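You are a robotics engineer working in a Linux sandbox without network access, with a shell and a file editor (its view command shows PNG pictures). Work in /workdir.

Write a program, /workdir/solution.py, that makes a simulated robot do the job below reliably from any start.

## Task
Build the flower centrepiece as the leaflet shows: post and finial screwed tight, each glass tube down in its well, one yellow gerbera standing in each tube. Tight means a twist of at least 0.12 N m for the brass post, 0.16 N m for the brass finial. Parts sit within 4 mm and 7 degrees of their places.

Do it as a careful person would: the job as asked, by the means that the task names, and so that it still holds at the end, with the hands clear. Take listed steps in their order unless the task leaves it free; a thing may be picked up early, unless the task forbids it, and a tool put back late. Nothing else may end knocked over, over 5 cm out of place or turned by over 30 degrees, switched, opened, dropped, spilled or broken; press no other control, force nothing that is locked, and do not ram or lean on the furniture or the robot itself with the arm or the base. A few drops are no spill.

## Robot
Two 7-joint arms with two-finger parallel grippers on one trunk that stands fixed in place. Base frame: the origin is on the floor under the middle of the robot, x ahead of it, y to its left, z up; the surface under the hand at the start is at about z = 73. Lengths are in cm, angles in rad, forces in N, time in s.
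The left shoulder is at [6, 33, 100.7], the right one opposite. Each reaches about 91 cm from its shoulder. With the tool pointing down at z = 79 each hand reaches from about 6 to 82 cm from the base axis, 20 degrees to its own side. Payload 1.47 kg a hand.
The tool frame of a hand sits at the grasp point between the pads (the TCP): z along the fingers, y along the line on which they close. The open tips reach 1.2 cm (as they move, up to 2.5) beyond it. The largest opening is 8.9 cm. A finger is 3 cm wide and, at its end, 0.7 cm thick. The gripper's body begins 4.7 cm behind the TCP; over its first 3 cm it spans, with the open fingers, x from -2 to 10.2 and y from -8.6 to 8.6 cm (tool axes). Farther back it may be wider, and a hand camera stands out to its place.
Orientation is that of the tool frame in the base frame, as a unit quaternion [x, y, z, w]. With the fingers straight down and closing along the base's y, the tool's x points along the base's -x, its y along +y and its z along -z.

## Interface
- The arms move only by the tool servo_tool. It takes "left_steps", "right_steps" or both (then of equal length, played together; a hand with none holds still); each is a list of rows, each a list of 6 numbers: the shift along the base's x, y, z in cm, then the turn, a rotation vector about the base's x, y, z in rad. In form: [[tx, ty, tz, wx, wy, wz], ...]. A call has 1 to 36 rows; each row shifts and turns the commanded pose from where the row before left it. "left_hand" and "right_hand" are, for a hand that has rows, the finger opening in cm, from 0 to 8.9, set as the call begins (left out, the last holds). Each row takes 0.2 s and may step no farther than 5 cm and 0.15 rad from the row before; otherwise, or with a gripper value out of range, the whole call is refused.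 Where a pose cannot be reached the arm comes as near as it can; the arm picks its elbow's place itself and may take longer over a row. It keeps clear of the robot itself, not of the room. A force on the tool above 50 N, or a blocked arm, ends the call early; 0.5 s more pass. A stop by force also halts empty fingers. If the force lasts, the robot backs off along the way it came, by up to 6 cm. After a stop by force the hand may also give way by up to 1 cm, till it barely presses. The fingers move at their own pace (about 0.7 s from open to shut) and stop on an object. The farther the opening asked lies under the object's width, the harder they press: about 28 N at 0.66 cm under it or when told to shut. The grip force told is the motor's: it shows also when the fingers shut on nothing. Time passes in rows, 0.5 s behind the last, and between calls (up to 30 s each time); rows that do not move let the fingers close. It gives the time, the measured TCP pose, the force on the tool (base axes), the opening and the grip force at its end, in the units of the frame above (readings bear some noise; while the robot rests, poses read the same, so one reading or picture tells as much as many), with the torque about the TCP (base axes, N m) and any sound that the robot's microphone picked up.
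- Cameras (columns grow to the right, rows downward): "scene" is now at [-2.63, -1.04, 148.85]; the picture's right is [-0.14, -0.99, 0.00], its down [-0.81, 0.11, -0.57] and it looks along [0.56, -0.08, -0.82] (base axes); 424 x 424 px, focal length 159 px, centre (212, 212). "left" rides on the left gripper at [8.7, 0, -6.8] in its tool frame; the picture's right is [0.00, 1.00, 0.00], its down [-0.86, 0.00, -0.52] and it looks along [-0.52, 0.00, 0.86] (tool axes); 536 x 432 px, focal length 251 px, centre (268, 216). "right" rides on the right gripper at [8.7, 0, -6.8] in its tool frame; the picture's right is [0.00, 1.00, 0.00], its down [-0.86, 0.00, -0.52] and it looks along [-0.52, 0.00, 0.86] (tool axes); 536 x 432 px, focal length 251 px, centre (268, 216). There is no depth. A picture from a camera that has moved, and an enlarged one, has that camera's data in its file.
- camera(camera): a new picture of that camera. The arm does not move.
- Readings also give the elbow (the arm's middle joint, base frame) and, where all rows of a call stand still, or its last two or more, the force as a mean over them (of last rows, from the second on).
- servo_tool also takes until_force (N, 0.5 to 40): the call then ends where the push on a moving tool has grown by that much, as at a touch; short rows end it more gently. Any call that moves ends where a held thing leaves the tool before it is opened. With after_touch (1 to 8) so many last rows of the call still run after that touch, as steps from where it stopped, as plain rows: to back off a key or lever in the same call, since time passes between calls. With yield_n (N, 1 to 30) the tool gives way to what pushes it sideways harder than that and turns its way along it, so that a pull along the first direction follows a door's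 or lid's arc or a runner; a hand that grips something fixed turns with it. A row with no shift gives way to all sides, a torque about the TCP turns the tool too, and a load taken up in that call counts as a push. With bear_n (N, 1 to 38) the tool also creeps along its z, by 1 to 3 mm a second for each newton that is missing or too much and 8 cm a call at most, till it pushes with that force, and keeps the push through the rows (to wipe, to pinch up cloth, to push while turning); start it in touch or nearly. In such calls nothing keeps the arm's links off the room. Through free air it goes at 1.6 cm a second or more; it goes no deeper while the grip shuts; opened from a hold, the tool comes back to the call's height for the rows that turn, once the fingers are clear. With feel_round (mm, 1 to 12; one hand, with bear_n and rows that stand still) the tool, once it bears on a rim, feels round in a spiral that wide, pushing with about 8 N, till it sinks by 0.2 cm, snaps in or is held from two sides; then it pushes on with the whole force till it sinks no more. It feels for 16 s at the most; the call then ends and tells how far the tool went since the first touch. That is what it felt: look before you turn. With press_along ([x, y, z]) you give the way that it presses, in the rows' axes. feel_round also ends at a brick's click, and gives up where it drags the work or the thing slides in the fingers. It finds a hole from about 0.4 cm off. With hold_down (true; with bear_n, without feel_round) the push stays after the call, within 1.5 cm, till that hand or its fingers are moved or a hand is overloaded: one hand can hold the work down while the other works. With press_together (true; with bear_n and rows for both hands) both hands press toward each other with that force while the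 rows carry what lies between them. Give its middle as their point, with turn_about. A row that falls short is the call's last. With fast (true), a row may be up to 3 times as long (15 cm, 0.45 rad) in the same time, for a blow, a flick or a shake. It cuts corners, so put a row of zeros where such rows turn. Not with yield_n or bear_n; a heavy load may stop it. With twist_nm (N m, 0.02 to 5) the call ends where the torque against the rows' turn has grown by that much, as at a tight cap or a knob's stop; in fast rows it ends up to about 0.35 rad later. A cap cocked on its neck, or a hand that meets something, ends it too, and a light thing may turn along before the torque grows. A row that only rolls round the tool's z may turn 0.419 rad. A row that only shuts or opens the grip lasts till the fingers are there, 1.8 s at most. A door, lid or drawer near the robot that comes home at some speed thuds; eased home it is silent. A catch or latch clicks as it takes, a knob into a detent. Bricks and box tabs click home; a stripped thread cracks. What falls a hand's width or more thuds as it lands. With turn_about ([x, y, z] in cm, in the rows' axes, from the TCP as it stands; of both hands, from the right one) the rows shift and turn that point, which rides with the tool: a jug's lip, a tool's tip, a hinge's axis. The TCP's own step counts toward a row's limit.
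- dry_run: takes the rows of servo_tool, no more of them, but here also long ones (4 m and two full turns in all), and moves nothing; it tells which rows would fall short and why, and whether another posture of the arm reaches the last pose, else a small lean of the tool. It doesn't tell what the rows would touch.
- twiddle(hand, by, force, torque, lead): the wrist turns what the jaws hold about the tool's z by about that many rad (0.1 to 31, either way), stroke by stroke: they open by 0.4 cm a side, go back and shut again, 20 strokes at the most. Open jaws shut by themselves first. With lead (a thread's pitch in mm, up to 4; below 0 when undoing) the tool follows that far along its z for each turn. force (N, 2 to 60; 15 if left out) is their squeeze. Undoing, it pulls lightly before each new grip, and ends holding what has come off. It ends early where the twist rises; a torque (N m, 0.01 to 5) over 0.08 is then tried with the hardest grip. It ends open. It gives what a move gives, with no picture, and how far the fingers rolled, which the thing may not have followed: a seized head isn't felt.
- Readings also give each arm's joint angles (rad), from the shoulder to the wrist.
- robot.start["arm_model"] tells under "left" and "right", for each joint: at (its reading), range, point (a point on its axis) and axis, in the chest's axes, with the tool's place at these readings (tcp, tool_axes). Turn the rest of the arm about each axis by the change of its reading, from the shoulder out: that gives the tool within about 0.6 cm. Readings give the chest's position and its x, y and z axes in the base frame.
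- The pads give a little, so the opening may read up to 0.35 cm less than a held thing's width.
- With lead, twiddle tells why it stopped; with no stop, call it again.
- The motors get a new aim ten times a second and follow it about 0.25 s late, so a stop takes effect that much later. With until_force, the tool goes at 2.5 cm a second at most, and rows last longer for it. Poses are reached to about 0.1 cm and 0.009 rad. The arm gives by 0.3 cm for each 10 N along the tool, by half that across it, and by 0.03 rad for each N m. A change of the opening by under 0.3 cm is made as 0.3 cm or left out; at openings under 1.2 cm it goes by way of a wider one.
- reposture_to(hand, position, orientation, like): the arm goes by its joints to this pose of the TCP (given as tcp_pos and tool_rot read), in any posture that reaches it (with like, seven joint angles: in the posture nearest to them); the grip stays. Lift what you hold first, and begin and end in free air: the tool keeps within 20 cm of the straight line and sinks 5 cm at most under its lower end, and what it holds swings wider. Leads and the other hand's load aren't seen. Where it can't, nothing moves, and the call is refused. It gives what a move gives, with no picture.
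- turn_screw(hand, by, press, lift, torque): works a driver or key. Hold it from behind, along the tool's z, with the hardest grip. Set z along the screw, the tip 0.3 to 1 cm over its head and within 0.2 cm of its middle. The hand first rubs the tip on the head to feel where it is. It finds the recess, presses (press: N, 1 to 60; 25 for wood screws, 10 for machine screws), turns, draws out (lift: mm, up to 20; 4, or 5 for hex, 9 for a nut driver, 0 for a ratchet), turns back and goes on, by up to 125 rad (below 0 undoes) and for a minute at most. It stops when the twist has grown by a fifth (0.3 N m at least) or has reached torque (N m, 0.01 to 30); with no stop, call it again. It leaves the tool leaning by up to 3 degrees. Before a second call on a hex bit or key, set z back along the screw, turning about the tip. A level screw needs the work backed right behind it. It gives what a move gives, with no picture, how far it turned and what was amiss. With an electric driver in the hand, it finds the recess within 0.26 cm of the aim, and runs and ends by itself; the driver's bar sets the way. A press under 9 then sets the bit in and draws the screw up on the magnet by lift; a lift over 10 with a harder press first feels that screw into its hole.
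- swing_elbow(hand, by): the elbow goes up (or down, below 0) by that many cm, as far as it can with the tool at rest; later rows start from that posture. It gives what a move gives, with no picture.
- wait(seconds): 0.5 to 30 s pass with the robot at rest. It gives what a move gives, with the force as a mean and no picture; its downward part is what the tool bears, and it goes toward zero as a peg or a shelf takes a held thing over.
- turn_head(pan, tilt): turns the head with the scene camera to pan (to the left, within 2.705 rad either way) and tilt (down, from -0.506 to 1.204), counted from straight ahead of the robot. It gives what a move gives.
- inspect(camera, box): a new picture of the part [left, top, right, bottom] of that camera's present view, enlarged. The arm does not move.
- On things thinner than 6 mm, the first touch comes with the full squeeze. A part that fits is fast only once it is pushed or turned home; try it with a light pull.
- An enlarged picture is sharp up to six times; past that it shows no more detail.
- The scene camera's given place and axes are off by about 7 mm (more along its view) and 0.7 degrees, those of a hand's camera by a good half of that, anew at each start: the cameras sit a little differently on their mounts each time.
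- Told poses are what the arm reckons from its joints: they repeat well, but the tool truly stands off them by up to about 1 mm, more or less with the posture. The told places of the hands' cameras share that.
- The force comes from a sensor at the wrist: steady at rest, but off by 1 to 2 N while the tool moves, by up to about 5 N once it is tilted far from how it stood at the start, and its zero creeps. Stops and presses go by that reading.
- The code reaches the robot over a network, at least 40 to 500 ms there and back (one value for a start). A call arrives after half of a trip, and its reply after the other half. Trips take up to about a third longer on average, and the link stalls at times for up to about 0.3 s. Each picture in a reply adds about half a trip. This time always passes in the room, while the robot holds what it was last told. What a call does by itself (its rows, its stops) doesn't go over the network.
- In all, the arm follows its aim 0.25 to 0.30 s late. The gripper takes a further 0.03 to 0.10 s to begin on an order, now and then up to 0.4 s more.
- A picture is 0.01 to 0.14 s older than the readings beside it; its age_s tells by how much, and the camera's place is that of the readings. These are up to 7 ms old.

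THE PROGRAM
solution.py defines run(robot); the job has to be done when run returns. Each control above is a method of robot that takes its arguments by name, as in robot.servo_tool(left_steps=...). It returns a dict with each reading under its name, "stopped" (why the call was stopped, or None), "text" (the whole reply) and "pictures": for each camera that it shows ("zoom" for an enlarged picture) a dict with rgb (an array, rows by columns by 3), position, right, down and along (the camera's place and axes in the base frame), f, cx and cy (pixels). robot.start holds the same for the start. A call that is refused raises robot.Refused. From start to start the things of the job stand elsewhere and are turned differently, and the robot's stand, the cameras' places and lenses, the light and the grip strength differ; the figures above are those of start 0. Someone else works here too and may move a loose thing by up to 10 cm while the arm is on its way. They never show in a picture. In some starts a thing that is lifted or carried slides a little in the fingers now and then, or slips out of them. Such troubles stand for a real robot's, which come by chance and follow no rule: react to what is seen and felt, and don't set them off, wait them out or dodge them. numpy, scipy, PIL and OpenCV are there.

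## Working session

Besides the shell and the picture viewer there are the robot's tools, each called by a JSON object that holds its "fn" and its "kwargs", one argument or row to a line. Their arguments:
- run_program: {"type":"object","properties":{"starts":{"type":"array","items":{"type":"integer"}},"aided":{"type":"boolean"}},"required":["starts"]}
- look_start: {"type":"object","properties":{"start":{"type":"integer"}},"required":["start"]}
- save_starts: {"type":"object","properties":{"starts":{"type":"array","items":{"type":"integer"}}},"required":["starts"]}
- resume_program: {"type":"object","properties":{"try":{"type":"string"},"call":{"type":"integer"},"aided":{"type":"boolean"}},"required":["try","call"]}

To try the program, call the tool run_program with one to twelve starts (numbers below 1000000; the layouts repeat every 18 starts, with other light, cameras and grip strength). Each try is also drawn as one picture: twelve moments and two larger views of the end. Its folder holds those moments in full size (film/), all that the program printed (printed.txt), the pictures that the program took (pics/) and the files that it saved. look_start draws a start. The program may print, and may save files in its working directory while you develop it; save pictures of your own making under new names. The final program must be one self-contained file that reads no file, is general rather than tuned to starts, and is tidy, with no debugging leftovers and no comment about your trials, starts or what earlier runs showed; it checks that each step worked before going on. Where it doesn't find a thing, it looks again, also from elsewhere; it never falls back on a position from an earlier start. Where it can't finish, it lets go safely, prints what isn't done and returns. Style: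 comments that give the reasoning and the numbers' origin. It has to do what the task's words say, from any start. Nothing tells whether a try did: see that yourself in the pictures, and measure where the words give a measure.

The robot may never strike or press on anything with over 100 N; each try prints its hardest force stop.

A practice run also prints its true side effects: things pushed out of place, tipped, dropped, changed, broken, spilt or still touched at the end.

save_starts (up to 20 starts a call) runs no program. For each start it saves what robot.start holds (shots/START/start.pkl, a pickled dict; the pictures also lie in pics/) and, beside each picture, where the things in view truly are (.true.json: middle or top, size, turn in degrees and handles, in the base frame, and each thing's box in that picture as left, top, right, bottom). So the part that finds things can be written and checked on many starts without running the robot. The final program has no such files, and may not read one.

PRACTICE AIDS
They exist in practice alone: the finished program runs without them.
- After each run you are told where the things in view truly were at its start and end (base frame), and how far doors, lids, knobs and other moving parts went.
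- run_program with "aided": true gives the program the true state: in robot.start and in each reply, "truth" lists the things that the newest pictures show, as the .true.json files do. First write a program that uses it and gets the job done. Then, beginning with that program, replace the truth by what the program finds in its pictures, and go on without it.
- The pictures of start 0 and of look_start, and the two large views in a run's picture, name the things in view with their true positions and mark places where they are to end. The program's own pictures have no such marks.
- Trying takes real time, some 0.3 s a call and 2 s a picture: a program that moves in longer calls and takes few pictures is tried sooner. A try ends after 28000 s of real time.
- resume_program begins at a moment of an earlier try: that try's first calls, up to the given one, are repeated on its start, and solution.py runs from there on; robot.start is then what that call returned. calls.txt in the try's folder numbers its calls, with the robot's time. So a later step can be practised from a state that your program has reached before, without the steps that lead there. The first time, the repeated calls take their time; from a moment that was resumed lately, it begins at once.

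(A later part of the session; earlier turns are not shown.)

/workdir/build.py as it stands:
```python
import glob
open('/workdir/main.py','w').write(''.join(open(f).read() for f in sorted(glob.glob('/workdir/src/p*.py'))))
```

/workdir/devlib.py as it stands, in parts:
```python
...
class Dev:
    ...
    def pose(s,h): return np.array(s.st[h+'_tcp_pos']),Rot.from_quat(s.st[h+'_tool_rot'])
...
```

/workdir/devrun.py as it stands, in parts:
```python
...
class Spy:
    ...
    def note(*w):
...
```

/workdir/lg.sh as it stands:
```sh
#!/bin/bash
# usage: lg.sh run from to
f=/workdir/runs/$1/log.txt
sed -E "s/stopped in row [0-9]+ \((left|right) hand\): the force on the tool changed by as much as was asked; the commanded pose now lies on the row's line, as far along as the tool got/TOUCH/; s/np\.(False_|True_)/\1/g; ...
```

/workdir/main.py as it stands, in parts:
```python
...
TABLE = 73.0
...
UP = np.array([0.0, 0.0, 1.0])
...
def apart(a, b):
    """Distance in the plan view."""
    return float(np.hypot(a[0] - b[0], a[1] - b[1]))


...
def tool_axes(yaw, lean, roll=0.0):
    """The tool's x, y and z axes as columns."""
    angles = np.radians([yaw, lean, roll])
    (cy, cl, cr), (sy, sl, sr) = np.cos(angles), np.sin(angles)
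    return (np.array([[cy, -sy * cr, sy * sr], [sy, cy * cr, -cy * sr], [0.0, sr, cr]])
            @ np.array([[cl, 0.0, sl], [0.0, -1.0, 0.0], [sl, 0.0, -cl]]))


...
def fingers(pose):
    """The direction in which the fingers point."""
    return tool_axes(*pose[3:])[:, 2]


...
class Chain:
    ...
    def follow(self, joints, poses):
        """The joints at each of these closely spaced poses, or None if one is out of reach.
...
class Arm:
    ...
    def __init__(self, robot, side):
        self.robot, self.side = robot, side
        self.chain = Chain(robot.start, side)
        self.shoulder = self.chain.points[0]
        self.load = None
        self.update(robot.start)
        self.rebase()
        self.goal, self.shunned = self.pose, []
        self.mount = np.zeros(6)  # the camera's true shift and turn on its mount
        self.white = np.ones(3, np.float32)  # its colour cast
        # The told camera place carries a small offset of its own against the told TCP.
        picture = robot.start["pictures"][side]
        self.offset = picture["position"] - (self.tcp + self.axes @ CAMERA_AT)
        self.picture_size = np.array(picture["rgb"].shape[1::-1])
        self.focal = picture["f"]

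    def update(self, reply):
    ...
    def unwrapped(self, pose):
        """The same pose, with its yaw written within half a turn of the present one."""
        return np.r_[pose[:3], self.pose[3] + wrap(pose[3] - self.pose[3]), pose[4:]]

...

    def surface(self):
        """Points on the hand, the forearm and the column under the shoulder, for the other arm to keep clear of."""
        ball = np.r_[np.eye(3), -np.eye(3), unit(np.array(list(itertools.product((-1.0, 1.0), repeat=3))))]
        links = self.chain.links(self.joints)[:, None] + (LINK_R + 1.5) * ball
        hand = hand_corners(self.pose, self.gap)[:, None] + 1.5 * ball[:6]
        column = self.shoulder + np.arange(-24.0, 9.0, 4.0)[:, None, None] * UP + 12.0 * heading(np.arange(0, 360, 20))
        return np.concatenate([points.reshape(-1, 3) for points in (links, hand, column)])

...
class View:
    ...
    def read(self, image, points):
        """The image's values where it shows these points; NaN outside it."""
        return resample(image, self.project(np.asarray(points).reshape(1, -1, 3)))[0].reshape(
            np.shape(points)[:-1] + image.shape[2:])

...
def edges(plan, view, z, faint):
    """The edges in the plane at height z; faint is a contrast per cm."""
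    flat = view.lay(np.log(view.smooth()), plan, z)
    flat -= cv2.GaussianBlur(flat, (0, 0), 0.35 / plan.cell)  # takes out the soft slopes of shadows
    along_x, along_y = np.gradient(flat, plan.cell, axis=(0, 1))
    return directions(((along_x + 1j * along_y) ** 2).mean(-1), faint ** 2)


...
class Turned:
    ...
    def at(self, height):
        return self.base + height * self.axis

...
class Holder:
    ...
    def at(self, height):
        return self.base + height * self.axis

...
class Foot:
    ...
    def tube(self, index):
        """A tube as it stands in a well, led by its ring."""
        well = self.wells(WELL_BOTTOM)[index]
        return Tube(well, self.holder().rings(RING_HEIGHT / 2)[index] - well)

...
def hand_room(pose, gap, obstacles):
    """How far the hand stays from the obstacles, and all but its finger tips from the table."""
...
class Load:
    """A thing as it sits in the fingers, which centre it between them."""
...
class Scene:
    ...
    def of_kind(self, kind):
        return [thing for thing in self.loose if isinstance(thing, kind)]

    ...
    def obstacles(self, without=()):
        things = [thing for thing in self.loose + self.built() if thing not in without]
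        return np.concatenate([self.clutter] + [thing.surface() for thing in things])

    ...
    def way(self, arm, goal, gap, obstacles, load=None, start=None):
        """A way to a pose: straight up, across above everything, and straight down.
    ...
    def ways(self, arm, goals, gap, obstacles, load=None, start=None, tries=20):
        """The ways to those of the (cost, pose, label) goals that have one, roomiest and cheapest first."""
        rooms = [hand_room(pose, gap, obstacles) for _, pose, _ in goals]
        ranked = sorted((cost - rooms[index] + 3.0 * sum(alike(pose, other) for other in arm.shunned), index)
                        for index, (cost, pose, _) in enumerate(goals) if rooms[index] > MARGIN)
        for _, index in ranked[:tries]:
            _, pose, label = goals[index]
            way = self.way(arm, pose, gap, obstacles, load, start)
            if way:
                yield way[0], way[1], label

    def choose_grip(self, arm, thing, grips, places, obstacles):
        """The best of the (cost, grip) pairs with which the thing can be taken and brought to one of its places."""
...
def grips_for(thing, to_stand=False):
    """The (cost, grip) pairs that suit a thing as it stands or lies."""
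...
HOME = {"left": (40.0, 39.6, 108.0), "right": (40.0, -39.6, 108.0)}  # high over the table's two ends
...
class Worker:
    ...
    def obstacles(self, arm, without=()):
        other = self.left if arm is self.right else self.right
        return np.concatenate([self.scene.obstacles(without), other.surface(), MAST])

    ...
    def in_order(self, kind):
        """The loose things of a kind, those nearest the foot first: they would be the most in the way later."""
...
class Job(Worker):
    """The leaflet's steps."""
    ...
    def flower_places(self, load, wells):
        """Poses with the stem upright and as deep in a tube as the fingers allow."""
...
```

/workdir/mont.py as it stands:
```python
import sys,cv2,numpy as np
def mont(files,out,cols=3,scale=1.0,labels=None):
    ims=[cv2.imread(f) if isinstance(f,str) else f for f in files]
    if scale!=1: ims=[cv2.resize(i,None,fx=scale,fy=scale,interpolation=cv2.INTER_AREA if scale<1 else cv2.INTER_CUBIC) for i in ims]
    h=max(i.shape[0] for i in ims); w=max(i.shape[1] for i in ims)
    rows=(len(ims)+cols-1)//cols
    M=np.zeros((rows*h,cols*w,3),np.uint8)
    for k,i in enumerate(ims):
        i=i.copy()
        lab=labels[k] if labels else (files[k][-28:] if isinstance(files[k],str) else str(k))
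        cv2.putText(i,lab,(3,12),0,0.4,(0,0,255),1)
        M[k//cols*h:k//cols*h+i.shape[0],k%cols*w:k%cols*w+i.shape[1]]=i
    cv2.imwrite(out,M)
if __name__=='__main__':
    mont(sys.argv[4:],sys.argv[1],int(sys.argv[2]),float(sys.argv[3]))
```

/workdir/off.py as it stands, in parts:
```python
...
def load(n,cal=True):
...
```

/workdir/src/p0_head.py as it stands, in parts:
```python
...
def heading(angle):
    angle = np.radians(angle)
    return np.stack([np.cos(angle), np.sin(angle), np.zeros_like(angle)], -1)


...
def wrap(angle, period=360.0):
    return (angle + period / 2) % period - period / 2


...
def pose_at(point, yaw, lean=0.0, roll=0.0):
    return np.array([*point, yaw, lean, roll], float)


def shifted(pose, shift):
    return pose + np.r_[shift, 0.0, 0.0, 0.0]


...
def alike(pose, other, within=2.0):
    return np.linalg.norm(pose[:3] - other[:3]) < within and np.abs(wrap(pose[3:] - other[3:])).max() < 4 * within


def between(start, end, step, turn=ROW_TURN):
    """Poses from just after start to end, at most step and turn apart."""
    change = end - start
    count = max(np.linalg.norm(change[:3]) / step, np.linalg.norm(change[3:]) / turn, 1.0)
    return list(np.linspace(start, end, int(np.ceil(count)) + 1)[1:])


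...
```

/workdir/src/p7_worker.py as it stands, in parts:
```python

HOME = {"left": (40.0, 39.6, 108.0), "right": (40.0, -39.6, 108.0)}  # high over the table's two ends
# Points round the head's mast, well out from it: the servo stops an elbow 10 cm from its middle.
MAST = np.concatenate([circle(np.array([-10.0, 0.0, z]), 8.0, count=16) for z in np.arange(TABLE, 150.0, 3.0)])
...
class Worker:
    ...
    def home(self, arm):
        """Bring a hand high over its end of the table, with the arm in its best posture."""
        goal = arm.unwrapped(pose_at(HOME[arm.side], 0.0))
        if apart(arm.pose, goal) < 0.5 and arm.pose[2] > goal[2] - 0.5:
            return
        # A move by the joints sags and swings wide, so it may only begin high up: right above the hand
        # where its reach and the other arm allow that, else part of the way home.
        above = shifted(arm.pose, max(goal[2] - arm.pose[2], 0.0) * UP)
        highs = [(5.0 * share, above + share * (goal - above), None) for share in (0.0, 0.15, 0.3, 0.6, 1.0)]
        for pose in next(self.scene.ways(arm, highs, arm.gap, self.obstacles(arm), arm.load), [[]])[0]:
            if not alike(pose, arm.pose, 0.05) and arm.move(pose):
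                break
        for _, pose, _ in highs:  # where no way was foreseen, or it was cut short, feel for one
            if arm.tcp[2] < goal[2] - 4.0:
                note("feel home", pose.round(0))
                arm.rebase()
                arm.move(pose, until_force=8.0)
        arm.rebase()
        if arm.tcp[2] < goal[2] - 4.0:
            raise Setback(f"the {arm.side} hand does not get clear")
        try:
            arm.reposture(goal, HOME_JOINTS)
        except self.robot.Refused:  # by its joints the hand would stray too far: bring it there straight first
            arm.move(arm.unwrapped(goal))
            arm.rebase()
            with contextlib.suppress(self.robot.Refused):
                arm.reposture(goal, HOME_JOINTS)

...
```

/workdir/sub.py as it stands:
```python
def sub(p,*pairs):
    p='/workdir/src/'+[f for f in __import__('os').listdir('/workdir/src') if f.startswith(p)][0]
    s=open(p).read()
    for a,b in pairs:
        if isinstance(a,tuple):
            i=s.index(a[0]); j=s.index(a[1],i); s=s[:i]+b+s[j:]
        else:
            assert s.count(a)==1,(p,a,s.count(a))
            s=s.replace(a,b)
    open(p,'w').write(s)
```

View /workdir/runs/048_start59/film.png

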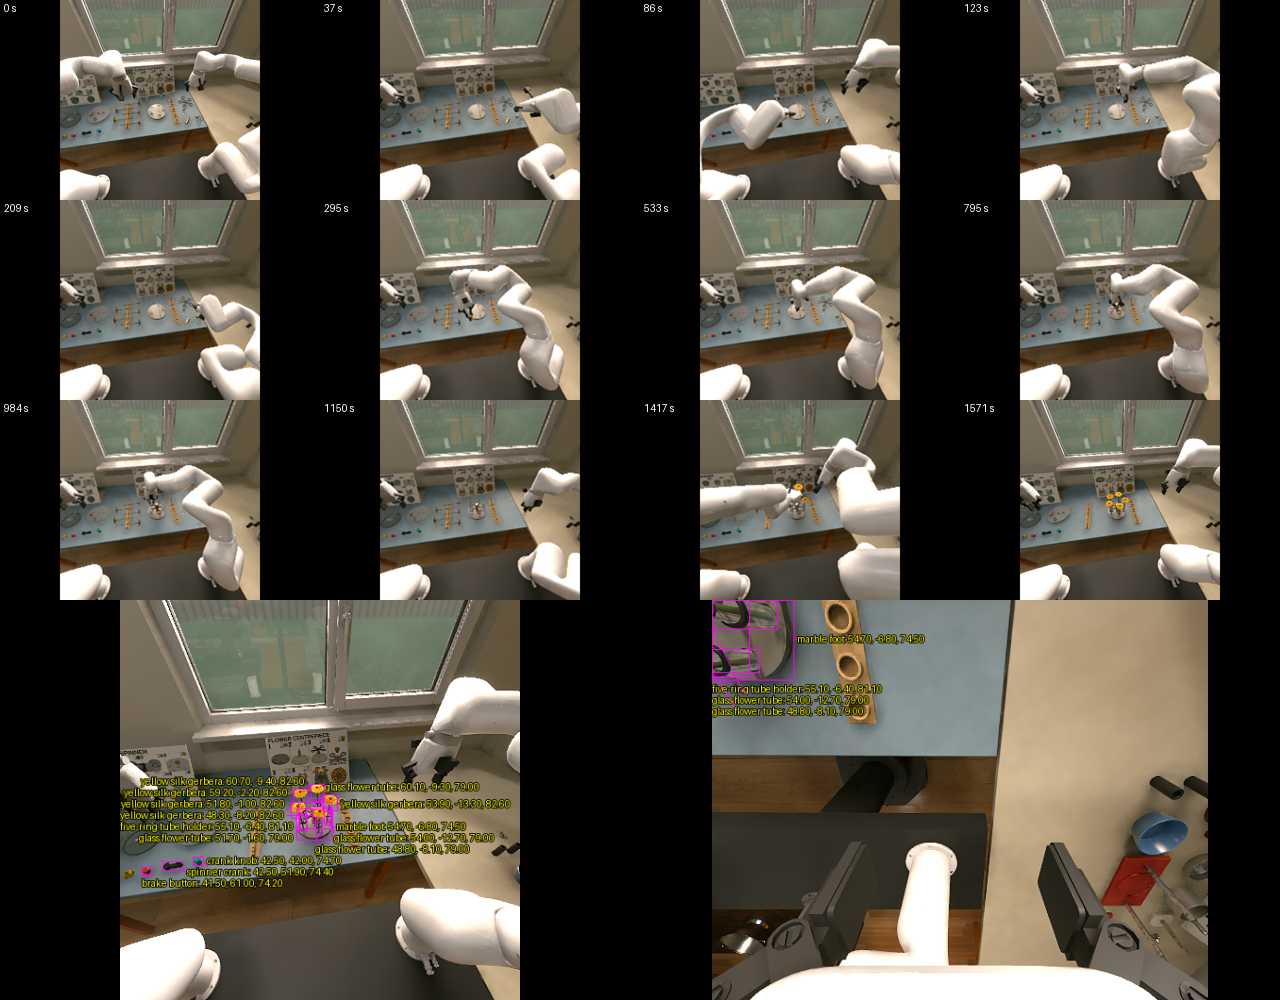

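```bash
cd /workdir; cat > e2.py <<'EOF'
from sub import sub
sub('p1',(('    def follow(self, joints, poses):','        for pose in poses:\n            want'),'''    def follow(self, joints, poses):
        """The joints at each of these closely spaced poses, or None if one is out of reach."""
        track = list(self.reach(joints, poses))
        return track if len(track) == len(poses) else None

    def reach(self, joints, poses):
        """The joints at these poses, for as long as they are within reach.

        The servo takes the least joint motion, which damped least squares
        imitates.  Paths near a joint's limit or a stretched arm are turned
        down, since there the servo swings the elbow or falls short.
        """
'''),
('''            else:
                return None
            room =''','''            else:
                return
            room ='''),
('''                return None
            track.append(joints)
        return track
''','''                return
            yield joints
'''))
sub('p6',('''                up, over = (shifted(pose, max(level - pose[2], 0.0) * UP) for pose in (start, goal))
                across, down = between(up, over, 2.5, 4.0), between(over, goal, 2.0)
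                track = arm.chain.follow(joints, between(start, up, 2.5) + across + down)
''','''                up, over = (shifted(pose, max(level - pose[2], 0.0) * UP) for pose in (start, goal))
                rising = between(start, up, 2.5)
                reached = len(list(arm.chain.reach(joints, rising)))
                if reached < len(rising):  # a level hand runs the wrist to its stop: the way across does the rest
                    rising = ([start] + rising)[:max(reached, 1)]
                up = rising[-1]
                across, down = between(up, over, 2.5, 4.0), between(over, goal, 2.0)
                track = arm.chain.follow(joints, rising + across + down)
'''))
sub('p7',('''        highs = [(5.0 * share, above + share * (goal - above), None) for share in (0.0, 0.15, 0.3, 0.6, 1.0)]
''','''        highs = [(5.0 * share + 1.0 - lean, (above + share * (goal - above)) * [1, 1, 1, 1, lean, lean], None)
                 for share in (0.0, 0.15, 0.3, 0.6, 1.0) for lean in (1.0, 0.4)]
'''))
EOF
python3 e2.py; python3 build.py; cat > solution.py <<'EOF'
import sys; sys.path.insert(0,'/workdir')
import devrun, pickle, main
def hook(job,spy,note):
    h=job.home
    def home(arm):
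        pickle.dump(dict(j=arm.joints,pose=arm.pose,gap=arm.gap,ob=job.obstacles(arm),chain=arm.chain,scene=job.scene),open('home%d.pkl'%spy.n,'wb'))
        note('home',arm.side,arm.pose,arm.joints); h(arm)
    job.home=home
def run(robot): devrun.run(robot, hook=hook, resume=('048_start59',693))
EOF
```

```text
(no output)
```

{"fn": "resume_program", "kwargs": {
  "try": "048_start59",
  "call": 693,
  "aided": true
}}

```text
start 59: the program ran to its end; ended at 1534 s after 46 calls; force stops 0; side effects: none; picture: runs/049_start59/film.png
truly, at the start (base frame, cm): marble foot middle [54.7, -6.8, 74.5], turned -95.0 degrees; five-ring tube holder middle [63.0, -36.9, 73.8], turned 80.0 degrees; glass flower tube middle [35.4, -39.5, 78.0], turned -115.0 degrees; glass flower tube middle [69.1, -12.6, 78.0], turned 140.0 degrees; glass flower tube middle [49.5, -30.8, 78.0], turned 22.0 degrees; glass flower tube middle [71.6, -19.1, 78.0], turned -109.0 degrees; glass flower tube middle [69.6, 1.9, 78.0], turned 82.0 degrees; yellow silk gerbera middle [44.1, 17.1, 75.9], turned -74.0 degrees; yellow silk gerbera middle [49.5, 23.1, 75.9], turned 106.0 degrees; yellow silk gerbera middle [55.1, 17.1, 75.9], turned -74.0 degrees; yellow silk gerbera middle [60.5, 23.1, 75.9], turned 106.0 degrees; yellow silk gerbera middle [66.1, 17.2, 75.9], turned -74.0 degrees; brass post middle [41.2, -32.4, 74.1], turned -38.0 degrees; brass finial middle [43.4, -41.7, 74.4], turned 56.0 degrees; wooden tube stand middle [54.0, -22.8, 73.8], turned -90.0 degrees; wooden flower rest middle [55.1, 20.1, 74.6], turned -90.0 degrees
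truly, at the end (base frame, cm): marble foot middle [54.7, -6.8, 74.5], turned -96.0 degrees; five-ring tube holder middle [55.1, -6.4, 81.1], turned 47.0 degrees; glass flower tube middle [60.1, -9.3, 79.0], turned -115.0 degrees; glass flower tube middle [58.7, -2.4, 79.0], turned 139.0 degrees; glass flower tube middle [54.0, -12.7, 79.0], turned 22.0 degrees; glass flower tube middle [48.8, -8.1, 79.0], turned -109.0 degrees; glass flower tube middle [51.7, -1.6, 79.0], turned 82.0 degrees; yellow silk gerbera middle [53.9, -13.3, 82.6], turned -35.0 degrees; yellow silk gerbera middle [48.3, -8.2, 82.6], turned -35.0 degrees; yellow silk gerbera middle [60.7, -9.4, 82.6], turned -75.0 degrees; yellow silk gerbera middle [51.9, -1.0, 82.6], turned -45.0 degrees; yellow silk gerbera middle [59.2, -2.2, 82.6], turned -76.0 degrees; brass finial middle [54.7, -6.8, 83.3], turned -31.0 degrees; crank knob middle [42.5, 42.0, 74.7], turned -90.0 degrees; spinner crank middle [42.5, 51.9, 74.4], turned -90.0 degrees; brake button middle [41.5, 61.0, 74.2], turned -90.0 degrees
The centrepiece is built.
calls 737 pictures 6 time 1533 cpu 4
```

```bash
cd /workdir; W=200 ./lg.sh 049_start59; ls runs/049_start59
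```

```text
#693 v0 STEP flower 5 
#695 v1 foot [54.67 -6.79 73. ] 47.1 0.09755657054244751 [0.38 0.25 0.6 0.42 0.67 0.54 0.46 0.27 0.67 0.79 0.12] TRUE [54.7, -6.8, 74.5] yaw -96.0 tilt 0 z [73.0, 76.1]
#699 v2 see flower [60.58 15.01 75.81] [-0. 1. 0.] [0.96 0.85] TRUE [60.5, 23.1, 75.9] yaw 106.0 tilt 90 z [73.0, 78.7]
#699 v2 grip flower [ 11.9 1.6 180. 17.82 0. 2.6 0. ] 
#704 v3 see flower [60.61 15.03 75.88] [-0. 1. 0.] [0.87 0.83] TRUE [60.5, 23.1, 75.9] yaw 106.0 tilt 90 z [73.0, 78.7]
#709 v3 gripped 0.61 [-0.01 -0.01 0.07] [ 0.5 -0.6 -0.1] 
#713 v4 stem [-0.01 0.08 0.01] [[0.96 0.92]] est [ 51.78 -1.57 101.14] TRUE [51.9, -1.6, 100.9] yaw -45.0 tilt 0 z [92.7, 109.1]
#719 v4 plant [-0.01 0.02 0.18] [ 50.6 -0.4 86.7 -225. -72.2 0. ] [0.7 0.8 1.7] est [51.74 -1.54 82.73] TRUE [51.8, -1.5, 82.6] yaw -45.0 tilt 0 z [74.4, 90.8]
#724 v4 home left [ 46.63 4.91 88.52 -225.02 -73.55 2.18] [-1.83 -0.89 2.2 2.63 -0.33 -1.58 -2.47] 
#729 v5 head [0.99] (-0.8,-6.5 t4) (-6.4,-1.4 t4) (6.0,-2.6 t4) (-2.8,5.8 t5) (4.5,4.6 t4)
#729 v5 STEP last look 
#729 v5 home left [ 40.01 39.62 108.04 0. 0. 0.23] [-0.13 -0.45 -0.05 2.15 -0.03 1.44 -0.17] 
#732 v6 head [1.] (-0.8,-6.5 t4) (-6.4,-1.4 t4) (6.0,-2.6 t4) (-2.8,5.8 t5) (4.5,4.6 t4)
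#732 v6 head [1.] (-0.8,-6.5 t4) (-6.4,-1.4 t4) (6.0,-2.6 t4) (-2.8,5.8 t5) (4.5,4.6 t4)
#732 v6 head [1.] (-0.8,-6.5 t4) (-6.4,-1.4 t4) (6.0,-2.6 t4) (-2.8,5.8 t5) (4.5,4.6 t4)
#732 v6 head [1.] (-0.8,-6.5 t4) (-6.4,-1.4 t4) (6.0,-2.6 t4) (-2.8,5.8 t5) (4.5,4.6 t4)
#732 v6 head [1.] (-0.8,-6.5 t4) (-6.4,-1.4 t4) (6.0,-2.6 t4) (-2.8,5.8 t5) (4.5,4.6 t4)
#733 v6 home left [ 40.02 39.61 108.01 -0. -0.11 0.23] [-0.13 -0.45 -0.05 2.14 -0.02 1.45 -0.17] 
#734 v6 home right [ 51.24 -8.66 111.01 28.2 31.07 -0.15] [ 2.69 0.42 -2.33 2.11 0.48 0.82 -0.34] 
#736 v6 home left [ 40.02 39.61 108.01 -0. -0.11 0.23] [-0.13 -0.45 -0.05 2.14 -0.02 1.45 -0.17] 
#737 v6 home right [ 40.04 -39.58 108.06 0.11 0. -0. ] [-0.18 -0.45 -0. 2.15 -0. 1.44 -0.19] 
#737 v6 PRINT The centrepiece is built. 
END fin r0.0 z83.3 y65 t0; pos r0.0 z78.9 y100 t0; hol r0.6 z81.1 y-1 t0; tub r6.0 z79.0 y-19 t0; tub r5.9 z79.0 y-125 t0; tub r5.9 z79.0 y118 t0; tub r6.0 z79.0 y-13 t0; tub r6.0 z79.0 y178 t0; foo r
calls.txt
film
film.png
home724.pkl
home729.pkl
home733.pkl
home734.pkl
home736.pkl
home737.pkl
log.txt
pics
printed.txt
snaps.pkl
solution.py
views.pkl
```

```bash
cd /workdir; cat > e2.py <<'EOF'
from sub import sub
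sub('p6',('''                reached = len(list(arm.chain.reach(joints, rising)))
                if reached < len(rising):  # a level hand runs the wrist to its stop: the way across does the rest
                    rising = ([start] + rising)[:max(reached, 1)]
                up = rising[-1]
''','''                # A level hand may run the wrist to its stop.  The last 10 cm can be left to the way across.
                reached = len(list(arm.chain.reach(joints, rising)))
                if reached < len(rising):
                    rising = rising[:max(reached - 1, len(rising) - 4, 1)]
                up = rising[-1]
'''))
EOF
python3 e2.py; python3 build.py; cat > t22.py <<'EOF'
from off import *
D=pickle.load(open('runs/049_start59/home724.pkl','rb'))
class A: pass
a=A(); a.chain=D['chain']; a.shunned=[]
for p in (D['pose'],np.array([45,3,88.5,-210,-73,2.]),np.array([44.5,1,88.5,-195,-73,2.]),np.array([44.5,1,88.5,-205,-76,2.])):
    tr=a.chain.follow(D['j'],between(D['pose'],p,1.0,2.0))
    if tr is None: print(p,'unreach'); continue
    a.joints,a.pose=tr[-1],p
    goal=pose_at(HOME['left'],-360.0); above=shifted(p,(108-p[2])*UP)
    highs = [(5.0 * share + 1.0 - lean, (above + share * (goal - above)) * [1, 1, 1, 1, lean, lean], (share,lean)) for share in (0.0, 0.15, 0.3, 0.6, 1.0) for lean in (1.0, 0.4)]
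    print(p,a.joints,len(list(a.chain.reach(a.joints,between(p,above,2.5)))))
    for w,j,l in D['scene'].ways(a,highs,D['gap'],D['ob']): print('  ',l,np.round(w[0]),np.round(w[1]))
print(a.chain.limits)
EOF
python3 t22.py
```

```text
[  46.635    4.912   88.523 -225.025  -73.548    2.179] unreach
[  45.     3.    88.5 -210.   -73.     2. ] unreach
[  44.5    1.    88.5 -195.   -73.     2. ] unreach
[  44.5    1.    88.5 -205.   -76.     2. ] unreach
[[-3.054  3.054]
 [-2.025  2.059]
 [-3.054  3.054]
 [ 0.63   3.159]
 [-3.054  3.054]
 [-1.658  3.107]
 [-3.054  3.054]]
```

```bash
cd /workdir; cat > e2.py <<'EOF'
from sub import sub
sub('p1',('''        for pose in poses:
            want, before''','''        least = np.minimum(self.room(joints) - 0.02, 0.12)  # a joint that begins near its limit may stay so
        for pose in poses:
            want, before'''),
('''            room = np.minimum(joints - self.limits[:, 0], self.limits[:, 1] - joints)
            if room.min() < 0.12 or np.abs''','''            if (self.room(joints) < least).any() or np.abs'''),
('''    def follow(self, joints, poses):''','''    def room(self, joints):
        return np.minimum(joints - self.limits[:, 0], self.limits[:, 1] - joints)

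    def follow(self, joints, poses):'''))
EOF
python3 e2.py; python3 build.py; sed -i 's/^    tr=a.chain.follow(D\[.j.\],between(D\[.pose.\],p,1.0,2.0))/    a.chain.limits[5,0]-=0.3; tr=a.chain.follow(D["j"],between(D["pose"],p,1.0,2.0)); a.chain.limits[5,0]+=0.3/' t22.py; python3 t22.py
```

```text
[  46.635    4.912   88.523 -225.025  -73.548    2.179] [-1.833 -0.89   2.199  2.624 -0.334 -1.576 -2.47 ] 8
   (0.0, 1.0) [  47.    5.  101. -225.  -74.    2.] [  47.    5.  108. -225.  -74.    2.]
   (0.0, 0.4) [  47.    5.  101. -225.  -74.    2.] [  47.    5.  108. -225.  -29.    1.]
   (0.15, 1.0) [  47.    5.  101. -225.  -74.    2.] [  46.   10.  108. -245.  -63.    2.]
   (0.15, 0.4) [  47.    5.  101. -225.  -74.    2.] [  46.   10.  108. -245.  -25.    1.]
   (0.3, 0.4) [  47.    5.  101. -225.  -74.    2.] [  45.   15.  108. -266.  -21.    1.]
   (1.0, 1.0) [  47.    5.  101. -225.  -74.    2.] [ 40.  40. 108.   0.   0.   0.]
   (1.0, 0.4) [  47.    5.  101. -225.  -74.    2.] [ 40.  40. 108.   0.   0.   0.]
[  45.     3.    88.5 -210.   -73.     2. ] [-1.535 -0.768  2.273  2.737  0.142 -1.278 -2.499] 4
[  44.5    1.    88.5 -195.   -73.     2. ] [-1.246 -0.779  2.318  2.639  0.72  -0.919 -2.63 ] 3
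[  44.5    1.    88.5 -205.   -76.     2. ] [-1.442 -0.797  2.359  2.684  0.424 -1.196 -2.538] 4
[[-3.054  3.054]
 [-2.025  2.059]
 [-3.054  3.054]
 [ 0.63   3.159]
 [-3.054  3.054]
 [-1.658  3.107]
 [-3.054  3.054]]
```

```bash
cd /workdir; cat >> t22.py <<'EOF'
p=np.array([45,3,88.5,-210,-73,2.])
a.chain.limits[5,0]-=0.3; j=a.chain.follow(D["j"],between(D["pose"],p,1.0,2.0))[-1]; a.chain.limits[5,0]+=0.3
for q in a.chain.reach(j,between(p,shifted(p,20*UP),1.0)): print(q)
for z in (5,7.5,10):
  for k in (0.7,0.4,0):
    for fw in (0,6):
      up=shifted(p,z*UP); hi=shifted(p,19.5*UP+fw*heading(-30.0))*[1,1,1,1,k,k]
      ac=between(up,hi,2.5,4.0); path=between(p,up,2.5)+ac
      print(z,k,fw,len(list(a.chain.reach(j,path))),len(path),round(min(hand_room(q,D['gap'],D['ob']) for q in ac),2))
EOF
python3 t22.py | tail -32
```

```text
 [ 0.63   3.159]
 [-3.054  3.054]
 [-1.658  3.107]
 [-3.054  3.054]]
[-1.514 -0.725  2.245  2.75   0.128 -1.254 -2.521]
[-1.49  -0.68   2.214  2.762  0.114 -1.229 -2.545]
[-1.464 -0.633  2.182  2.773  0.103 -1.202 -2.573]
[-1.434 -0.584  2.148  2.783  0.094 -1.173 -2.603]
[-1.4   -0.533  2.111  2.792  0.088 -1.143 -2.638]
[-1.359 -0.479  2.071  2.799  0.09  -1.11  -2.68 ]
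[-1.314 -0.423  2.028  2.806  0.095 -1.077 -2.725]
[-1.262 -0.364  1.981  2.811  0.108 -1.043 -2.779]
[-1.198 -0.299  1.927  2.814  0.131 -1.009 -2.844]
[-1.119 -0.227  1.865  2.815  0.169 -0.977 -2.926]
5 0.7 0 3 8 1.5
5 0.7 6 3 9 1.5
5 0.4 0 3 13 1.5
5 0.4 6 3 13 1.5
5 0 0 4 21 1.5
5 0 6 4 21 1.5
7.5 0.7 0 3 9 1.5
7.5 0.7 6 3 9 1.5
7.5 0.4 0 3 14 1.5
7.5 0.4 6 4 14 1.5
7.5 0 0 4 22 1.5
7.5 0 6 4 22 1.5
10 0.7 0 4 10 1.5
10 0.7 6 4 10 1.5
10 0.4 0 4 15 1.5
10 0.4 6 4 15 1.5
10 0 0 4 23 1.5
10 0 6 4 23 1.5
```

```bash
cd /workdir; cat > e2.py <<'EOF'
from sub import sub
sub('p6',('''                track = arm.chain.follow(joints, rising + across + down)
                if track is None:
                    break
''','''                track = arm.chain.follow(joints, rising + across + down)
                if track is None or (load and arm.chain.follow(track[-1], load.parting(goal)) is None):
                    break
'''),
('''    def standing(self, base, yaw):''','''    def parting(self, pose):
        """The poses by which the hand gets away from a flower that it has stood up; it leaves all else the way it came."""
        if not isinstance(self.thing, Flower) or self.at(pose).axis[2] < 0.9:
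            return []
        back = shifted(pose, -BACK_OFF * fingers(pose))
        return between(pose, back, 2.5) + between(back, shifted(back, (HIGH - back[2]) * UP), 2.5)

    def standing(self, base, yaw):'''),
('''AMPLE = 1.5  # more room than this is no gain
''','''AMPLE = 1.5  # more room than this is no gain
BACK_OFF = 6.5  # takes the finger tips out from under a flower's head
HIGH = TABLE + 35.0  # from here a hand may swing about over the flowers
'''))
sub('p7',('''(40.0, 39.6, 108.0), "right": (40.0, -39.6, 108.0)}  # high over''','''(40.0, 39.6, HIGH), "right": (40.0, -39.6, HIGH)}  # over'''))
sub('p8',("for back in (0.0, 3.0, 6.5)","for back in (0.0, BACK_OFF / 2, BACK_OFF)"),("-6.5 * fingers(arm.pose)","-BACK_OFF * fingers(arm.pose)"))
EOF
python3 e2.py; python3 build.py; cat > t23.py <<'EOF'
from off import *
import main,re
def jobat(run,n):
    S=pickle.loads(pickle.load(open(run+'/snaps.pkl','rb'))[n])
    class R: pass
    r=R(); r.start=S['start']; job=Job(r); job.__dict__.update(S['job'])
    for a in(job.left,job.right): a.__dict__.update(S['arms'][a.side])
    return job
if __name__=='__main__':
  orig=Load.parting
  for run in sorted(glob.glob('runs/042*')+glob.glob('runs/035*')):
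    log=open(run+'/log.txt').read(); out=[]
    for n,k in re.findall(r'#(\d+) t\d+ v\d+ STEP flower (\d)',log):
        if k not in '145': continue
        try: job=jobat(run,int(n))
        except Exception as e: continue
        sc,arm=job.scene,job.left
        if not sc.of_kind(Flower): continue
        wells = sorted(sc.tubes - sc.flowers, key=lambda well: -apart(sc.foot.tube(well).base, arm.shoulder))
        th=job.in_order(Flower)[0]; res=[]
        for f in (lambda s,p:[],orig):
            Load.parting=f
            g=sc.choose_grip(arm,th,grips_for(th,True),lambda load: job.flower_places(load,wells[:1]),job.obstacles(arm,[th]))
            if g is None: res.append('None'); continue
            res.append('%.1f/%d/%d/%d'%(g.height,g.turn,g.lean,g.roll))
        out.append(k+':'+(res[0] if res[0]==res[1] else res[0]+'->'+res[1]))
    print(run[5:],' '.join(out),flush=True)
EOF
time python3 t23.py
```

```text
035_start44 1:None 4:11.9/0/-17/0 5:11.9/0/-17/0
035_start46 
035_start47 1:None 4:11.9/0/-17/0 5:11.9/0/-16/0
035_start48 1:None 4:11.9/0/-17/0 5:11.9/0/-17/0
035_start49 1:None 4:11.9/0/-17/0 5:12.1/0/-8/0
035_start50 1:None 4:11.9/0/-18/0 5:12.1/0/-8/0
035_start51 1:None 4:11.9/0/-18/0 5:11.9/0/-18/0
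035_start52 1:None 4:11.9/0/-17/0 5:11.9/0/-17/0
035_start53 1:None 4:11.9/0/-17/0 5:11.9/0/-18/0
035_start54 1:None 4:11.9/0/-18/0 5:12.3/0/0/-12
035_start55 
035_start56 1:None 4:11.9/0/-18/0 5:11.9/0/-17/0
042_start44 1:None 4:11.9/0/-17/0 5:11.9/0/-17/0
042_start54 
042_start55 1:None 4:11.9/0/-17/0 5:11.9/0/-18/0
042_start57 1:None 4:11.9/0/-18/0 5:11.9/0/-17/0
042_start58 1:None 4:11.9/0/-17/0 5:11.9/0/-17/0
042_start59 1:None 4:11.9/0/-17/0 5:12.3/0/0/0->11.9/180/17/0
042_start60 1:None 4:12.1/0/-8/0 5:11.9/0/-17/0
042_start61 1:None 1:12.1/0/-9/22 4:11.9/0/-17/0 5:11.9/0/-17/0
042_start62 1:None 4:11.9/0/-17/0 5:11.9/0/-17/0
042_start63 1:None 4:11.9/0/-17/0 5:11.9/0/-17/0
042_start64 1:None 4:11.9/0/-17/0 5:11.9/0/-17/0
042_start65 1:None 4:11.9/0/-17/0 5:11.9/0/-17/0
real	1m47.980s
user	1m45.699s
sys	0m1.495s
```

```bash
cd /workdir; cat > e2.py <<'EOF'
from sub import sub
sub('p6',('''                if track is None or (load and arm.chain.follow(track[-1], load.parting(goal)) is None):
''','''                if track is None:
'''),
(('''    def parting(self''','''    def standing(self, base, yaw):'''),''),
('''HIGH = TABLE + 35.0  # from here a hand may swing about over the flowers
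''',''),
('''            way = self.way(arm, pose, gap, obstacles, load, start)
            if way:
                yield way[0], way[1], label
''','''            way, joints = self.way(arm, pose, gap, obstacles, load, start) or (None, None)
            if way and load and isinstance(load.thing, Flower) and load.at(pose).axis[2] > 0.9:
                # The head of a planted flower bars the way that the hand came by, so there must be another.
                back = shifted(way[-1], -BACK_OFF * fingers(pose))
                track = arm.chain.follow(joints, between(way[-1], back, 2.5))
                if not (track and self.way_up(arm, gap, obstacles, None, (back, track[-1]))):
                    continue
            if way:
                yield way, joints, label

    def way_up(self, arm, gap, obstacles, load=None, start=None):
        """The waypoints to a place high up, or none."""
        goals = arm.places_above(start[0] if start else arm.pose)
        return next(self.ways(arm, goals, gap, obstacles, load, start), [[]])[0]
'''))
sub('p1',('''        self.load = None
''','''        self.home = pose_at((40.0, np.copysign(39.6, self.shoulder[1]), TABLE + 35.0), 0.0)  # over its end of the table
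        self.load = None
'''),
('''    def surface(self):
''','''    def places_above(self, pose):
        """Goals at the height of the hand's home: right above a pose, or part of the way home and less leant."""
        above = shifted(pose, max(self.home[2] - pose[2], 0.0) * UP)
        change = self.home - above
        change[3] = wrap(change[3])
        return [(5.0 * share + 1.0 - lean, (above + share * change) * [1, 1, 1, 1, lean, lean], None)
                for share in (0.0, 0.15, 0.3, 0.6, 1.0) for lean in (1.0, 0.4)]

    def surface(self):
'''))
sub('p7',(('HOME = {','# Points round'),''),
(('        goal = arm.unwrapped(pose_at(HOME','            if not alike(pose, arm.pose, 0.05) and arm.move'),'''        goal = arm.unwrapped(arm.home)
        if apart(arm.pose, goal) < 0.5 and arm.pose[2] > goal[2] - 0.5:
            return
        # A move by the joints sags and swings wide, so it may only begin high up.
        highs = arm.places_above(arm.pose)
        for pose in self.scene.way_up(arm, arm.gap, self.obstacles(arm), arm.load):
'''))
EOF
python3 e2.py; python3 build.py; sed -i 's/^  orig=Load.parting/  orig=Scene.way_up/; s/for f in (lambda s,p:\[\],orig):/for f in (lambda *a:True,orig):/; s/Load.parting=f/Scene.way_up=f/; s/if k not in .145./if k not in "345"/; s/^    for a in(job.left,job.right): a.__dict__.update(S\[.arms.\]\[a.side\])/&/' t23.py; sed -i "s/glob.glob('runs\/042\*')+glob.glob('runs\/035\*')/glob.glob('runs\/042*')+glob.glob('runs\/048*')/" t23.py; time python3 t23.py; sed -n 1,50p src/p7_worker.py
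```

```text
042_start44 3:11.9/0/-18/0 4:11.9/0/-17/0 5:11.9/0/-17/0
042_start54 
042_start55 3:12.1/0/-9/0 4:11.9/0/-17/0 5:11.9/0/-18/0
042_start57 3:11.9/0/-18/0 4:11.9/0/-18/0 5:11.9/0/-17/0
042_start58 3:11.9/0/-17/0 4:11.9/0/-17/0 5:11.9/0/-17/0
042_start59 3:11.9/0/-17/0 4:11.9/0/-17/0 5:11.9/180/17/0
042_start60 3:11.9/0/-18/0 4:12.1/0/-8/0 5:11.9/0/-17/0
042_start61 3:11.9/0/-18/0 4:11.9/0/-17/0 5:11.9/0/-17/0
042_start62 3:11.9/0/-17/0 4:11.9/0/-17/0 5:11.9/0/-17/0
042_start63 3:11.9/0/-17/0 4:11.9/0/-17/0 5:11.9/0/-17/0
042_start64 3:11.9/0/-18/12 4:11.9/0/-17/0 5:11.9/0/-17/0
042_start65 3:11.9/0/-18/0 4:11.9/0/-17/0 5:11.9/0/-17/0
048_start44 3:11.9/0/-17/0 4:11.9/0/-17/0 5:11.9/0/-8/0
048_start54 3:11.9/0/-17/0 4:11.9/0/-18/0 5:12.3/0/0/-12
048_start58 3:11.9/0/-18/0 4:11.9/0/-17/0 5:11.9/0/-17/0
048_start59 3:11.9/0/-17/0 4:11.9/0/-17/0 5:12.3/0/0/0
048_start60 3:11.9/0/-17/0 4:11.9/0/-17/0 5:11.9/0/-17/0


# Points round the head's mast, well out from it: the servo stops an elbow 10 cm from its middle.
MAST = np.concatenate([circle(np.array([-10.0, 0.0, z]), 8.0, count=16) for z in np.arange(TABLE, 150.0, 3.0)])
HOME_JOINTS = [0.0, -0.5, 0.0, 1.9, 0.0, 1.2, 0.0]  # elbow up, every joint far from its stops
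SURVEY_X = (36.0, 53.0, 70.0)
SURVEY_Y = {"right": (-52.0, -33.0, -14.0), "left": (43.0, 24.0, 5.0)}
SURVEY_HEIGHT = 39.0  # keeps the finger tips above the leaflet


class Worker:
    """The two arms in the scene: getting about, looking, taking and setting down."""

    def __init__(self, robot):
        self.robot, self.scene = robot, Scene()
        self.left, self.right = Arm(robot, "left"), Arm(robot, "right")
        self.calibrated = False
        self.table = None  # its tones
        self.surveys = 0

    def home(self, arm):
        """Bring a hand high over its end of the table, with the arm in its best posture."""
        goal = arm.unwrapped(arm.home)
        if apart(arm.pose, goal) < 0.5 and arm.pose[2] > goal[2] - 0.5:
            return
        # A move by the joints sags and swings wide, so it may only begin high up.
        highs = arm.places_above(arm.pose)
        for pose in self.scene.way_up(arm, arm.gap, self.obstacles(arm), arm.load):
            if not alike(pose, arm.pose, 0.05) and arm.move(pose):
                break
        for _, pose, _ in highs:  # where no way was foreseen, or it was cut short, feel for one
            if arm.tcp[2] < goal[2] - 4.0:
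                note("feel home", pose.round(0))
                arm.rebase()
                arm.move(pose, until_force=8.0)
        arm.rebase()
        if arm.tcp[2] < goal[2] - 4.0:
            raise Setback(f"the {arm.side} hand does not get clear")
        try:
            arm.reposture(goal, HOME_JOINTS)
        except self.robot.Refused:  # by its joints the hand would stray too far: bring it there straight first
            arm.move(arm.unwrapped(goal))
            arm.rebase()
            with contextlib.suppress(self.robot.Refused):
                arm.reposture(goal, HOME_JOINTS)

    def obstacles(self, arm, without=()):
        other = self.left if arm is self.right else self.right
        return np.concatenate([self.scene.obstacles(without), other.surface(), MAST])

real	0m36.070s
user	0m34.469s
sys	0m0.974s
```

```bash
cd /workdir; cat > t24.py <<'EOF'
import glob,re,sys,pickle
import numpy as np
from main import *
rows=[]
for run in sorted(sum([glob.glob('runs/%s*'%p) for p in sys.argv[1:]],[])):
    L=open(run+'/log.txt').read().split('\n')
    try: foot=pickle.load(open(run+'/views.pkl','rb'))['scene'].foot
    except Exception: continue
    grip=stem=plant=None; seen=[]
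    for l in L:
        if ' grip flower' in l: grip=[float(x) for x in re.findall(r'-?\d+\.\d*',l.split('grip flower')[1])]
        if ' stem ' in l and '[' in l: stem=[float(x) for x in re.findall(r'-?\d+\.\d*',l.split(' stem ')[1])][:3]; st=re.search(r'tilt (\d+)',l)
        if ' plant ' in l:
            v=[float(x) for x in re.findall(r'-?\d+\.\d*',l.split(' plant ')[1])]; plant=v; tl=re.search(r'tilt (\d+)',l)
        if ' head ' in l and plant and '(' in l:
            c=[(float(a),float(b),int(t)) for a,b,t in re.findall(r'\((-?[\d.]+),(-?[\d.]+) t(\d+)\)',l)]
            pos=np.array(plant[12:14])-foot.base[:2]
            a,b,t=min(c,key=lambda q:np.hypot(q[0]-pos[0],q[1]-pos[1]))
            o=pos/np.linalg.norm(pos); side=tool_axes(*plant[6:9])[:,1][:2]; side*=np.sign(side@o); f=heading(plant[6])[:2]*np.sign(plant[7])
            d=np.array([a,b])-6*o
            rows.append((t,run[5:],grip[:5],stem,plant[:3],plant[9:12],round(float(side@o),2),round(float(f@o),2),round(float(d@side),1),round(float(d@f),1),tl and tl.group(1)))
            plant=None
from collections import Counter
print(Counter(r[0] for r in rows))
for r in sorted(rows,key=lambda r:-r[0])[:22]: print(*r)
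print()
for r in sorted(rows,key=lambda r:r[0])[:10]: print(*r)
EOF
python3 t24.py 035 042 048
```

```text
Counter({4: 57, 5: 41, 6: 10, 3: 9, 8: 8, 9: 2, 12: 1, 7: 1})
12 042_start44 [11.9, 1.6, 0.0, -17.72, 0.0] [0.05, -0.19, -0.0] [0.01, 0.02, 0.13] [-0.8, -0.2, 0.1] 0.99 -0.17 0.4 0.8 0
9 035_start54 [12.3, 1.6, 0.0, 0.08, -12.0] [0.1, -0.15, -0.0] [-0.0, -0.01, 0.16] [0.4, -0.9, 1.3] 0.16 -0.99 0.1 0.6 0
9 042_start59 [12.1, 1.6, 0.0, -9.02, 0.0] [0.1, -0.1, -0.01] [0.03, -0.03, 0.22] [0.4, 0.9, 2.9] 0.73 0.69 0.1 0.7 0
8 035_start44 [10.0, 1.6, 180.0, 18.02, 0.0] [-0.1, -0.02, -0.0] [-0.01, 0.05, 0.08] [-0.7, -0.2, 0.4] 0.63 0.78 0.1 0.2 1
8 035_start48 [12.1, 1.6, 0.0, -8.98, 12.0] [0.14, -0.08, -0.01] [-0.04, 0.01, 0.24] [-0.4, 0.5, 1.0] 0.65 0.76 0.2 0.6 0
8 042_start44 [11.9, 1.6, 0.0, -18.06, 0.0] [0.19, 0.24, -0.02] [0.04, -0.05, 0.14] [-1.0, 0.1, 2.2] 0.96 -0.28 -0.2 -1.1 0
8 042_start44 [11.9, 1.6, 0.0, -17.8, 0.0] [0.01, -0.4, 0.0] [0.1, -0.0, 0.27] [-1.3, 0.7, 3.3] 0.06 -1.0 1.1 -0.1 1
8 042_start55 [11.9, 1.6, 0.0, -18.28, 0.0] [0.12, 0.19, -0.01] [0.01, -0.0, 0.15] [-0.7, -0.1, 2.5] 0.84 0.54 0.0 0.5 0
8 042_start61 [12.1, 1.6, 0.0, -9.06, 0.0] [0.11, -0.25, -0.0] [0.01, 0.04, 0.18] [2.8, -0.7, 2.4] 0.9 0.43 0.6 -0.3 0
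8 042_start62 [11.9, 1.6, 0.0, -17.95, 0.0] [0.21, -0.12, 0.01] [0.09, -0.07, 0.17] [-0.7, 2.3, 4.2] 0.03 -1.0 -0.0 -0.6 0
8 048_start54 [12.3, 1.6, 0.0, -0.13, -12.0] [0.1, -0.3, 0.01] [-0.01, 0.03, 0.16] [-0.4, 0.0, 3.9] 0.55 -0.83 0.7 -0.1 0
7 042_start62 [11.9, 1.6, 0.0, -17.58, 0.0] [0.38, 0.06, -0.0] [0.06, -0.02, 0.1] [-0.4, 1.6, 2.7] 0.97 -0.24 0.8 -0.5 0
6 035_start48 [11.9, 1.6, 180.0, 17.91, 0.0] [-0.07, -0.04, 0.01] [-0.01, -0.0, 0.07] [-0.6, 0.7, 2.6] 0.6 0.8 0.6 0.1 0
6 035_start48 [11.9, 1.6, 0.0, -17.69, 0.0] [0.09, -0.33, 0.01] [0.04, -0.0, 0.13] [-0.7, 0.6, 1.2] 0.81 -0.59 0.3 -0.3 0
6 042_start44 [11.9, 1.6, 180.0, 17.86, 0.0] [-0.04, -0.16, -0.0] [-0.05, -0.01, 0.06] [-1.3, -0.1, 0.8] 0.57 0.82 0.8 -0.3 0
6 042_start44 [11.9, 1.6, 180.0, 17.84, 22.0] [-0.11, -0.09, -0.0] [0.0, 0.02, 0.16] [-1.8, 0.2, 2.7] 0.67 0.74 0.1 0.7 0
6 042_start55 [11.9, 1.6, 0.0, -18.11, 0.0] [-0.01, -0.19, 0.0] [0.05, -0.04, 0.11] [-0.3, -0.2, 3.1] 0.44 -0.9 0.4 -0.3 0
6 042_start59 [11.9, 1.6, 0.0, -18.57, 0.0] [0.19, -0.04, -0.01] [0.02, 0.04, -0.01] [1.0, 0.7, 0.9] 0.87 0.49 0.2 -0.7 0
6 042_start59 [12.1, 1.6, 0.0, -8.43, 0.0] [0.13, -0.13, -0.01] [0.0, 0.02, 0.23] [1.2, 0.5, 2.3] 0.18 -0.98 -0.6 -0.6 0
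6 042_start62 [12.1, 1.6, 0.0, -8.94, -12.0] [0.47, 0.24, -0.02] [0.06, -0.01, 0.46] [0.0, 2.0, 0.9] 0.6 0.8 0.8 0.0 0
6 042_start62 [11.9, 1.6, 0.0, -17.71, 0.0] [0.16, -0.17, 0.01] [0.04, -0.01, 0.1] [-0.4, 2.4, 3.4] 0.98 -0.19 0.1 0.3 0
6 042_start65 [11.9, 1.6, 0.0, -17.45, 0.0] [0.14, 0.19, -0.03] [0.04, -0.04, 0.08] [-0.2, -0.1, 1.3] 0.02 -1.0 0.4 -0.4 0

3 035_start47 [11.9, 1.6, 0.0, -18.09, 22.0] [0.58, -0.24, -0.04] [0.01, -0.03, -0.04] [-0.2, -0.3, -0.1] 0.67 0.75 0.5 0.1 0
3 035_start51 [12.1, 1.6, 0.0, -9.0, 0.0] [-0.07, -0.05, -0.01] [0.01, -0.03, 0.14] [-0.4, 0.5, 0.7] 0.59 0.81 0.5 0.2 0
3 035_start52 [12.3, 1.6, 0.0, -0.08, 0.0] [0.12, -0.26, 0.0] [-0.04, -0.04, 0.15] [-1.4, 0.8, 1.4] 0.61 -0.79 0.5 -0.2 0
3 035_start53 [12.3, 1.6, 0.0, 0.0, 0.0] [-0.04, 0.35, -0.01] [0.03, 0.01, 0.34] [0.4, 0.5, 0.9] 0.97 -0.24 0.6 -0.3 0
3 035_start56 [12.1, 1.6, 0.0, -8.81, 0.0] [0.02, 0.09, -0.01] [0.05, -0.08, 0.15] [1.6, -0.4, 1.4] 0.64 0.77 0.5 0.2 0
3 042_start61 [11.9, 1.6, 0.0, -17.3, 0.0] [0.04, -0.32, 0.01] [0.02, -0.05, 0.07] [3.0, -0.8, 0.8] 0.19 -0.98 0.4 -0.3 0
3 042_start63 [11.0, 1.6, 0.0, -27.01, 0.0] [0.13, 0.19, -0.02] [0.02, -0.06, -0.08] [0.1, -0.8, -0.3] 0.43 0.9 0.5 0.2 0
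3 042_start63 [11.9, 1.6, 0.0, -17.85, 0.0] [0.17, -0.07, -0.01] [-0.03, -0.02, 0.01] [-0.2, -0.5, -0.4] 0.84 0.54 0.5 0.1 0
3 042_start63 [11.9, 1.6, 0.0, -17.98, 0.0] [-0.0, -0.04, -0.0] [-0.03, -0.04, 0.15] [-0.3, -0.7, -0.1] 0.44 -0.9 0.2 -0.5 0
4 035_start44 [11.9, 1.6, 0.0, -17.73, 0.0] [0.1, -0.31, 0.02] [0.07, -0.01, 0.01] [-0.6, -0.4, 1.0] 0.96 -0.27 0.4 0.0 0
```

```bash
cd /workdir; cat >> t24.py <<'EOF'
print()
R=[r for r in rows if not r[1].startswith('042_start44')]
t=np.array([r[0] for r in R])
def by(name,x,edges):
    x=np.array(x)
    print(name,' | '.join('%.2f..%.2f n%d mean %.1f bad %d'%(a,b,((x>=a)&(x<b)).sum(),t[(x>=a)&(x<b)].mean(),(t[(x>=a)&(x<b)]>=7).sum()) for a,b in zip(edges,edges[1:]) if ((x>=a)&(x<b)).any()))
by('Fz',[r[5][2] for r in R],[-2,0,1,2,3,6])
by('dz',[r[4][2] for r in R],[-1,0,.08,.14,.2,1])
by('h',[r[2][0] for r in R],[9,11.5,12,12.2,13])
by('side',[r[6] for r in R],[0,.3,.6,.85,1.1])
by('f',[r[7] for r in R],[-1.1,-.8,-.3,.3,.8,1.1])
by('stemz',[r[3][1] for r in R],[-1,-.25,-.1,0.05,.2,1])
EOF
python3 t24.py 035 042 048 | tail -6; grep -h RES runs/*/log.txt | sed -E 's/.*RES ([^ ]+) .*AFTER t([0-9]+).*/\1 \2/' | sort | uniq -c | awk '{a[$2]=a[$2]" "$3"x"$1} END{for(k in a) print k,a[k]}' | sort; grep -l RES runs/*/log.txt
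```

```text
Fz -2.00..0.00 n9 mean 3.9 bad 0 | 0.00..1.00 n34 mean 4.5 bad 1 | 1.00..2.00 n42 mean 4.6 bad 2 | 2.00..3.00 n24 mean 5.0 bad 4 | 3.00..6.00 n15 mean 5.3 bad 2
dz -1.00..0.00 n6 mean 4.2 bad 0 | 0.00..0.08 n19 mean 4.4 bad 0 | 0.08..0.14 n47 mean 4.7 bad 2 | 0.14..0.20 n36 mean 4.8 bad 5 | 0.20..1.00 n16 mean 5.0 bad 2
h 9.00..11.50 n2 mean 5.5 bad 1 | 11.50..12.00 n92 mean 4.6 bad 3 | 12.00..12.20 n22 mean 4.9 bad 3 | 12.20..13.00 n8 mean 5.1 bad 2
side 0.00..0.30 n19 mean 5.1 bad 2 | 0.30..0.60 n8 mean 4.6 bad 1 | 0.60..0.85 n45 mean 4.7 bad 4 | 0.85..1.10 n52 mean 4.5 bad 2
f -1.10..-0.80 n24 mean 5.1 bad 3 | -0.80..-0.30 n22 mean 4.4 bad 0 | -0.30..0.30 n29 mean 4.4 bad 1 | 0.30..0.80 n41 mean 4.8 bad 5 | 0.80..1.10 n8 mean 4.5 bad 0
stemz -1.00..-0.25 n18 mean 4.5 bad 1 | -0.25..-0.10 n31 mean 5.0 bad 3 | -0.10..0.05 n41 mean 4.6 bad 3 | 0.05..0.20 n20 mean 4.6 bad 2 | 0.20..1.00 n14 mean 4.6 bad 0
A  3x2 4x4 5x2 6x1 8x1
B  3x5 4x2 6x2 8x1
C  2x1 3x7 4x12 5x2 6x2 7x1
D  3x2 4x7 5x3 6x1 8x2
E  3x6 4x6 5x3
runs/030_start3/log.txt
runs/031_start32/log.txt
```

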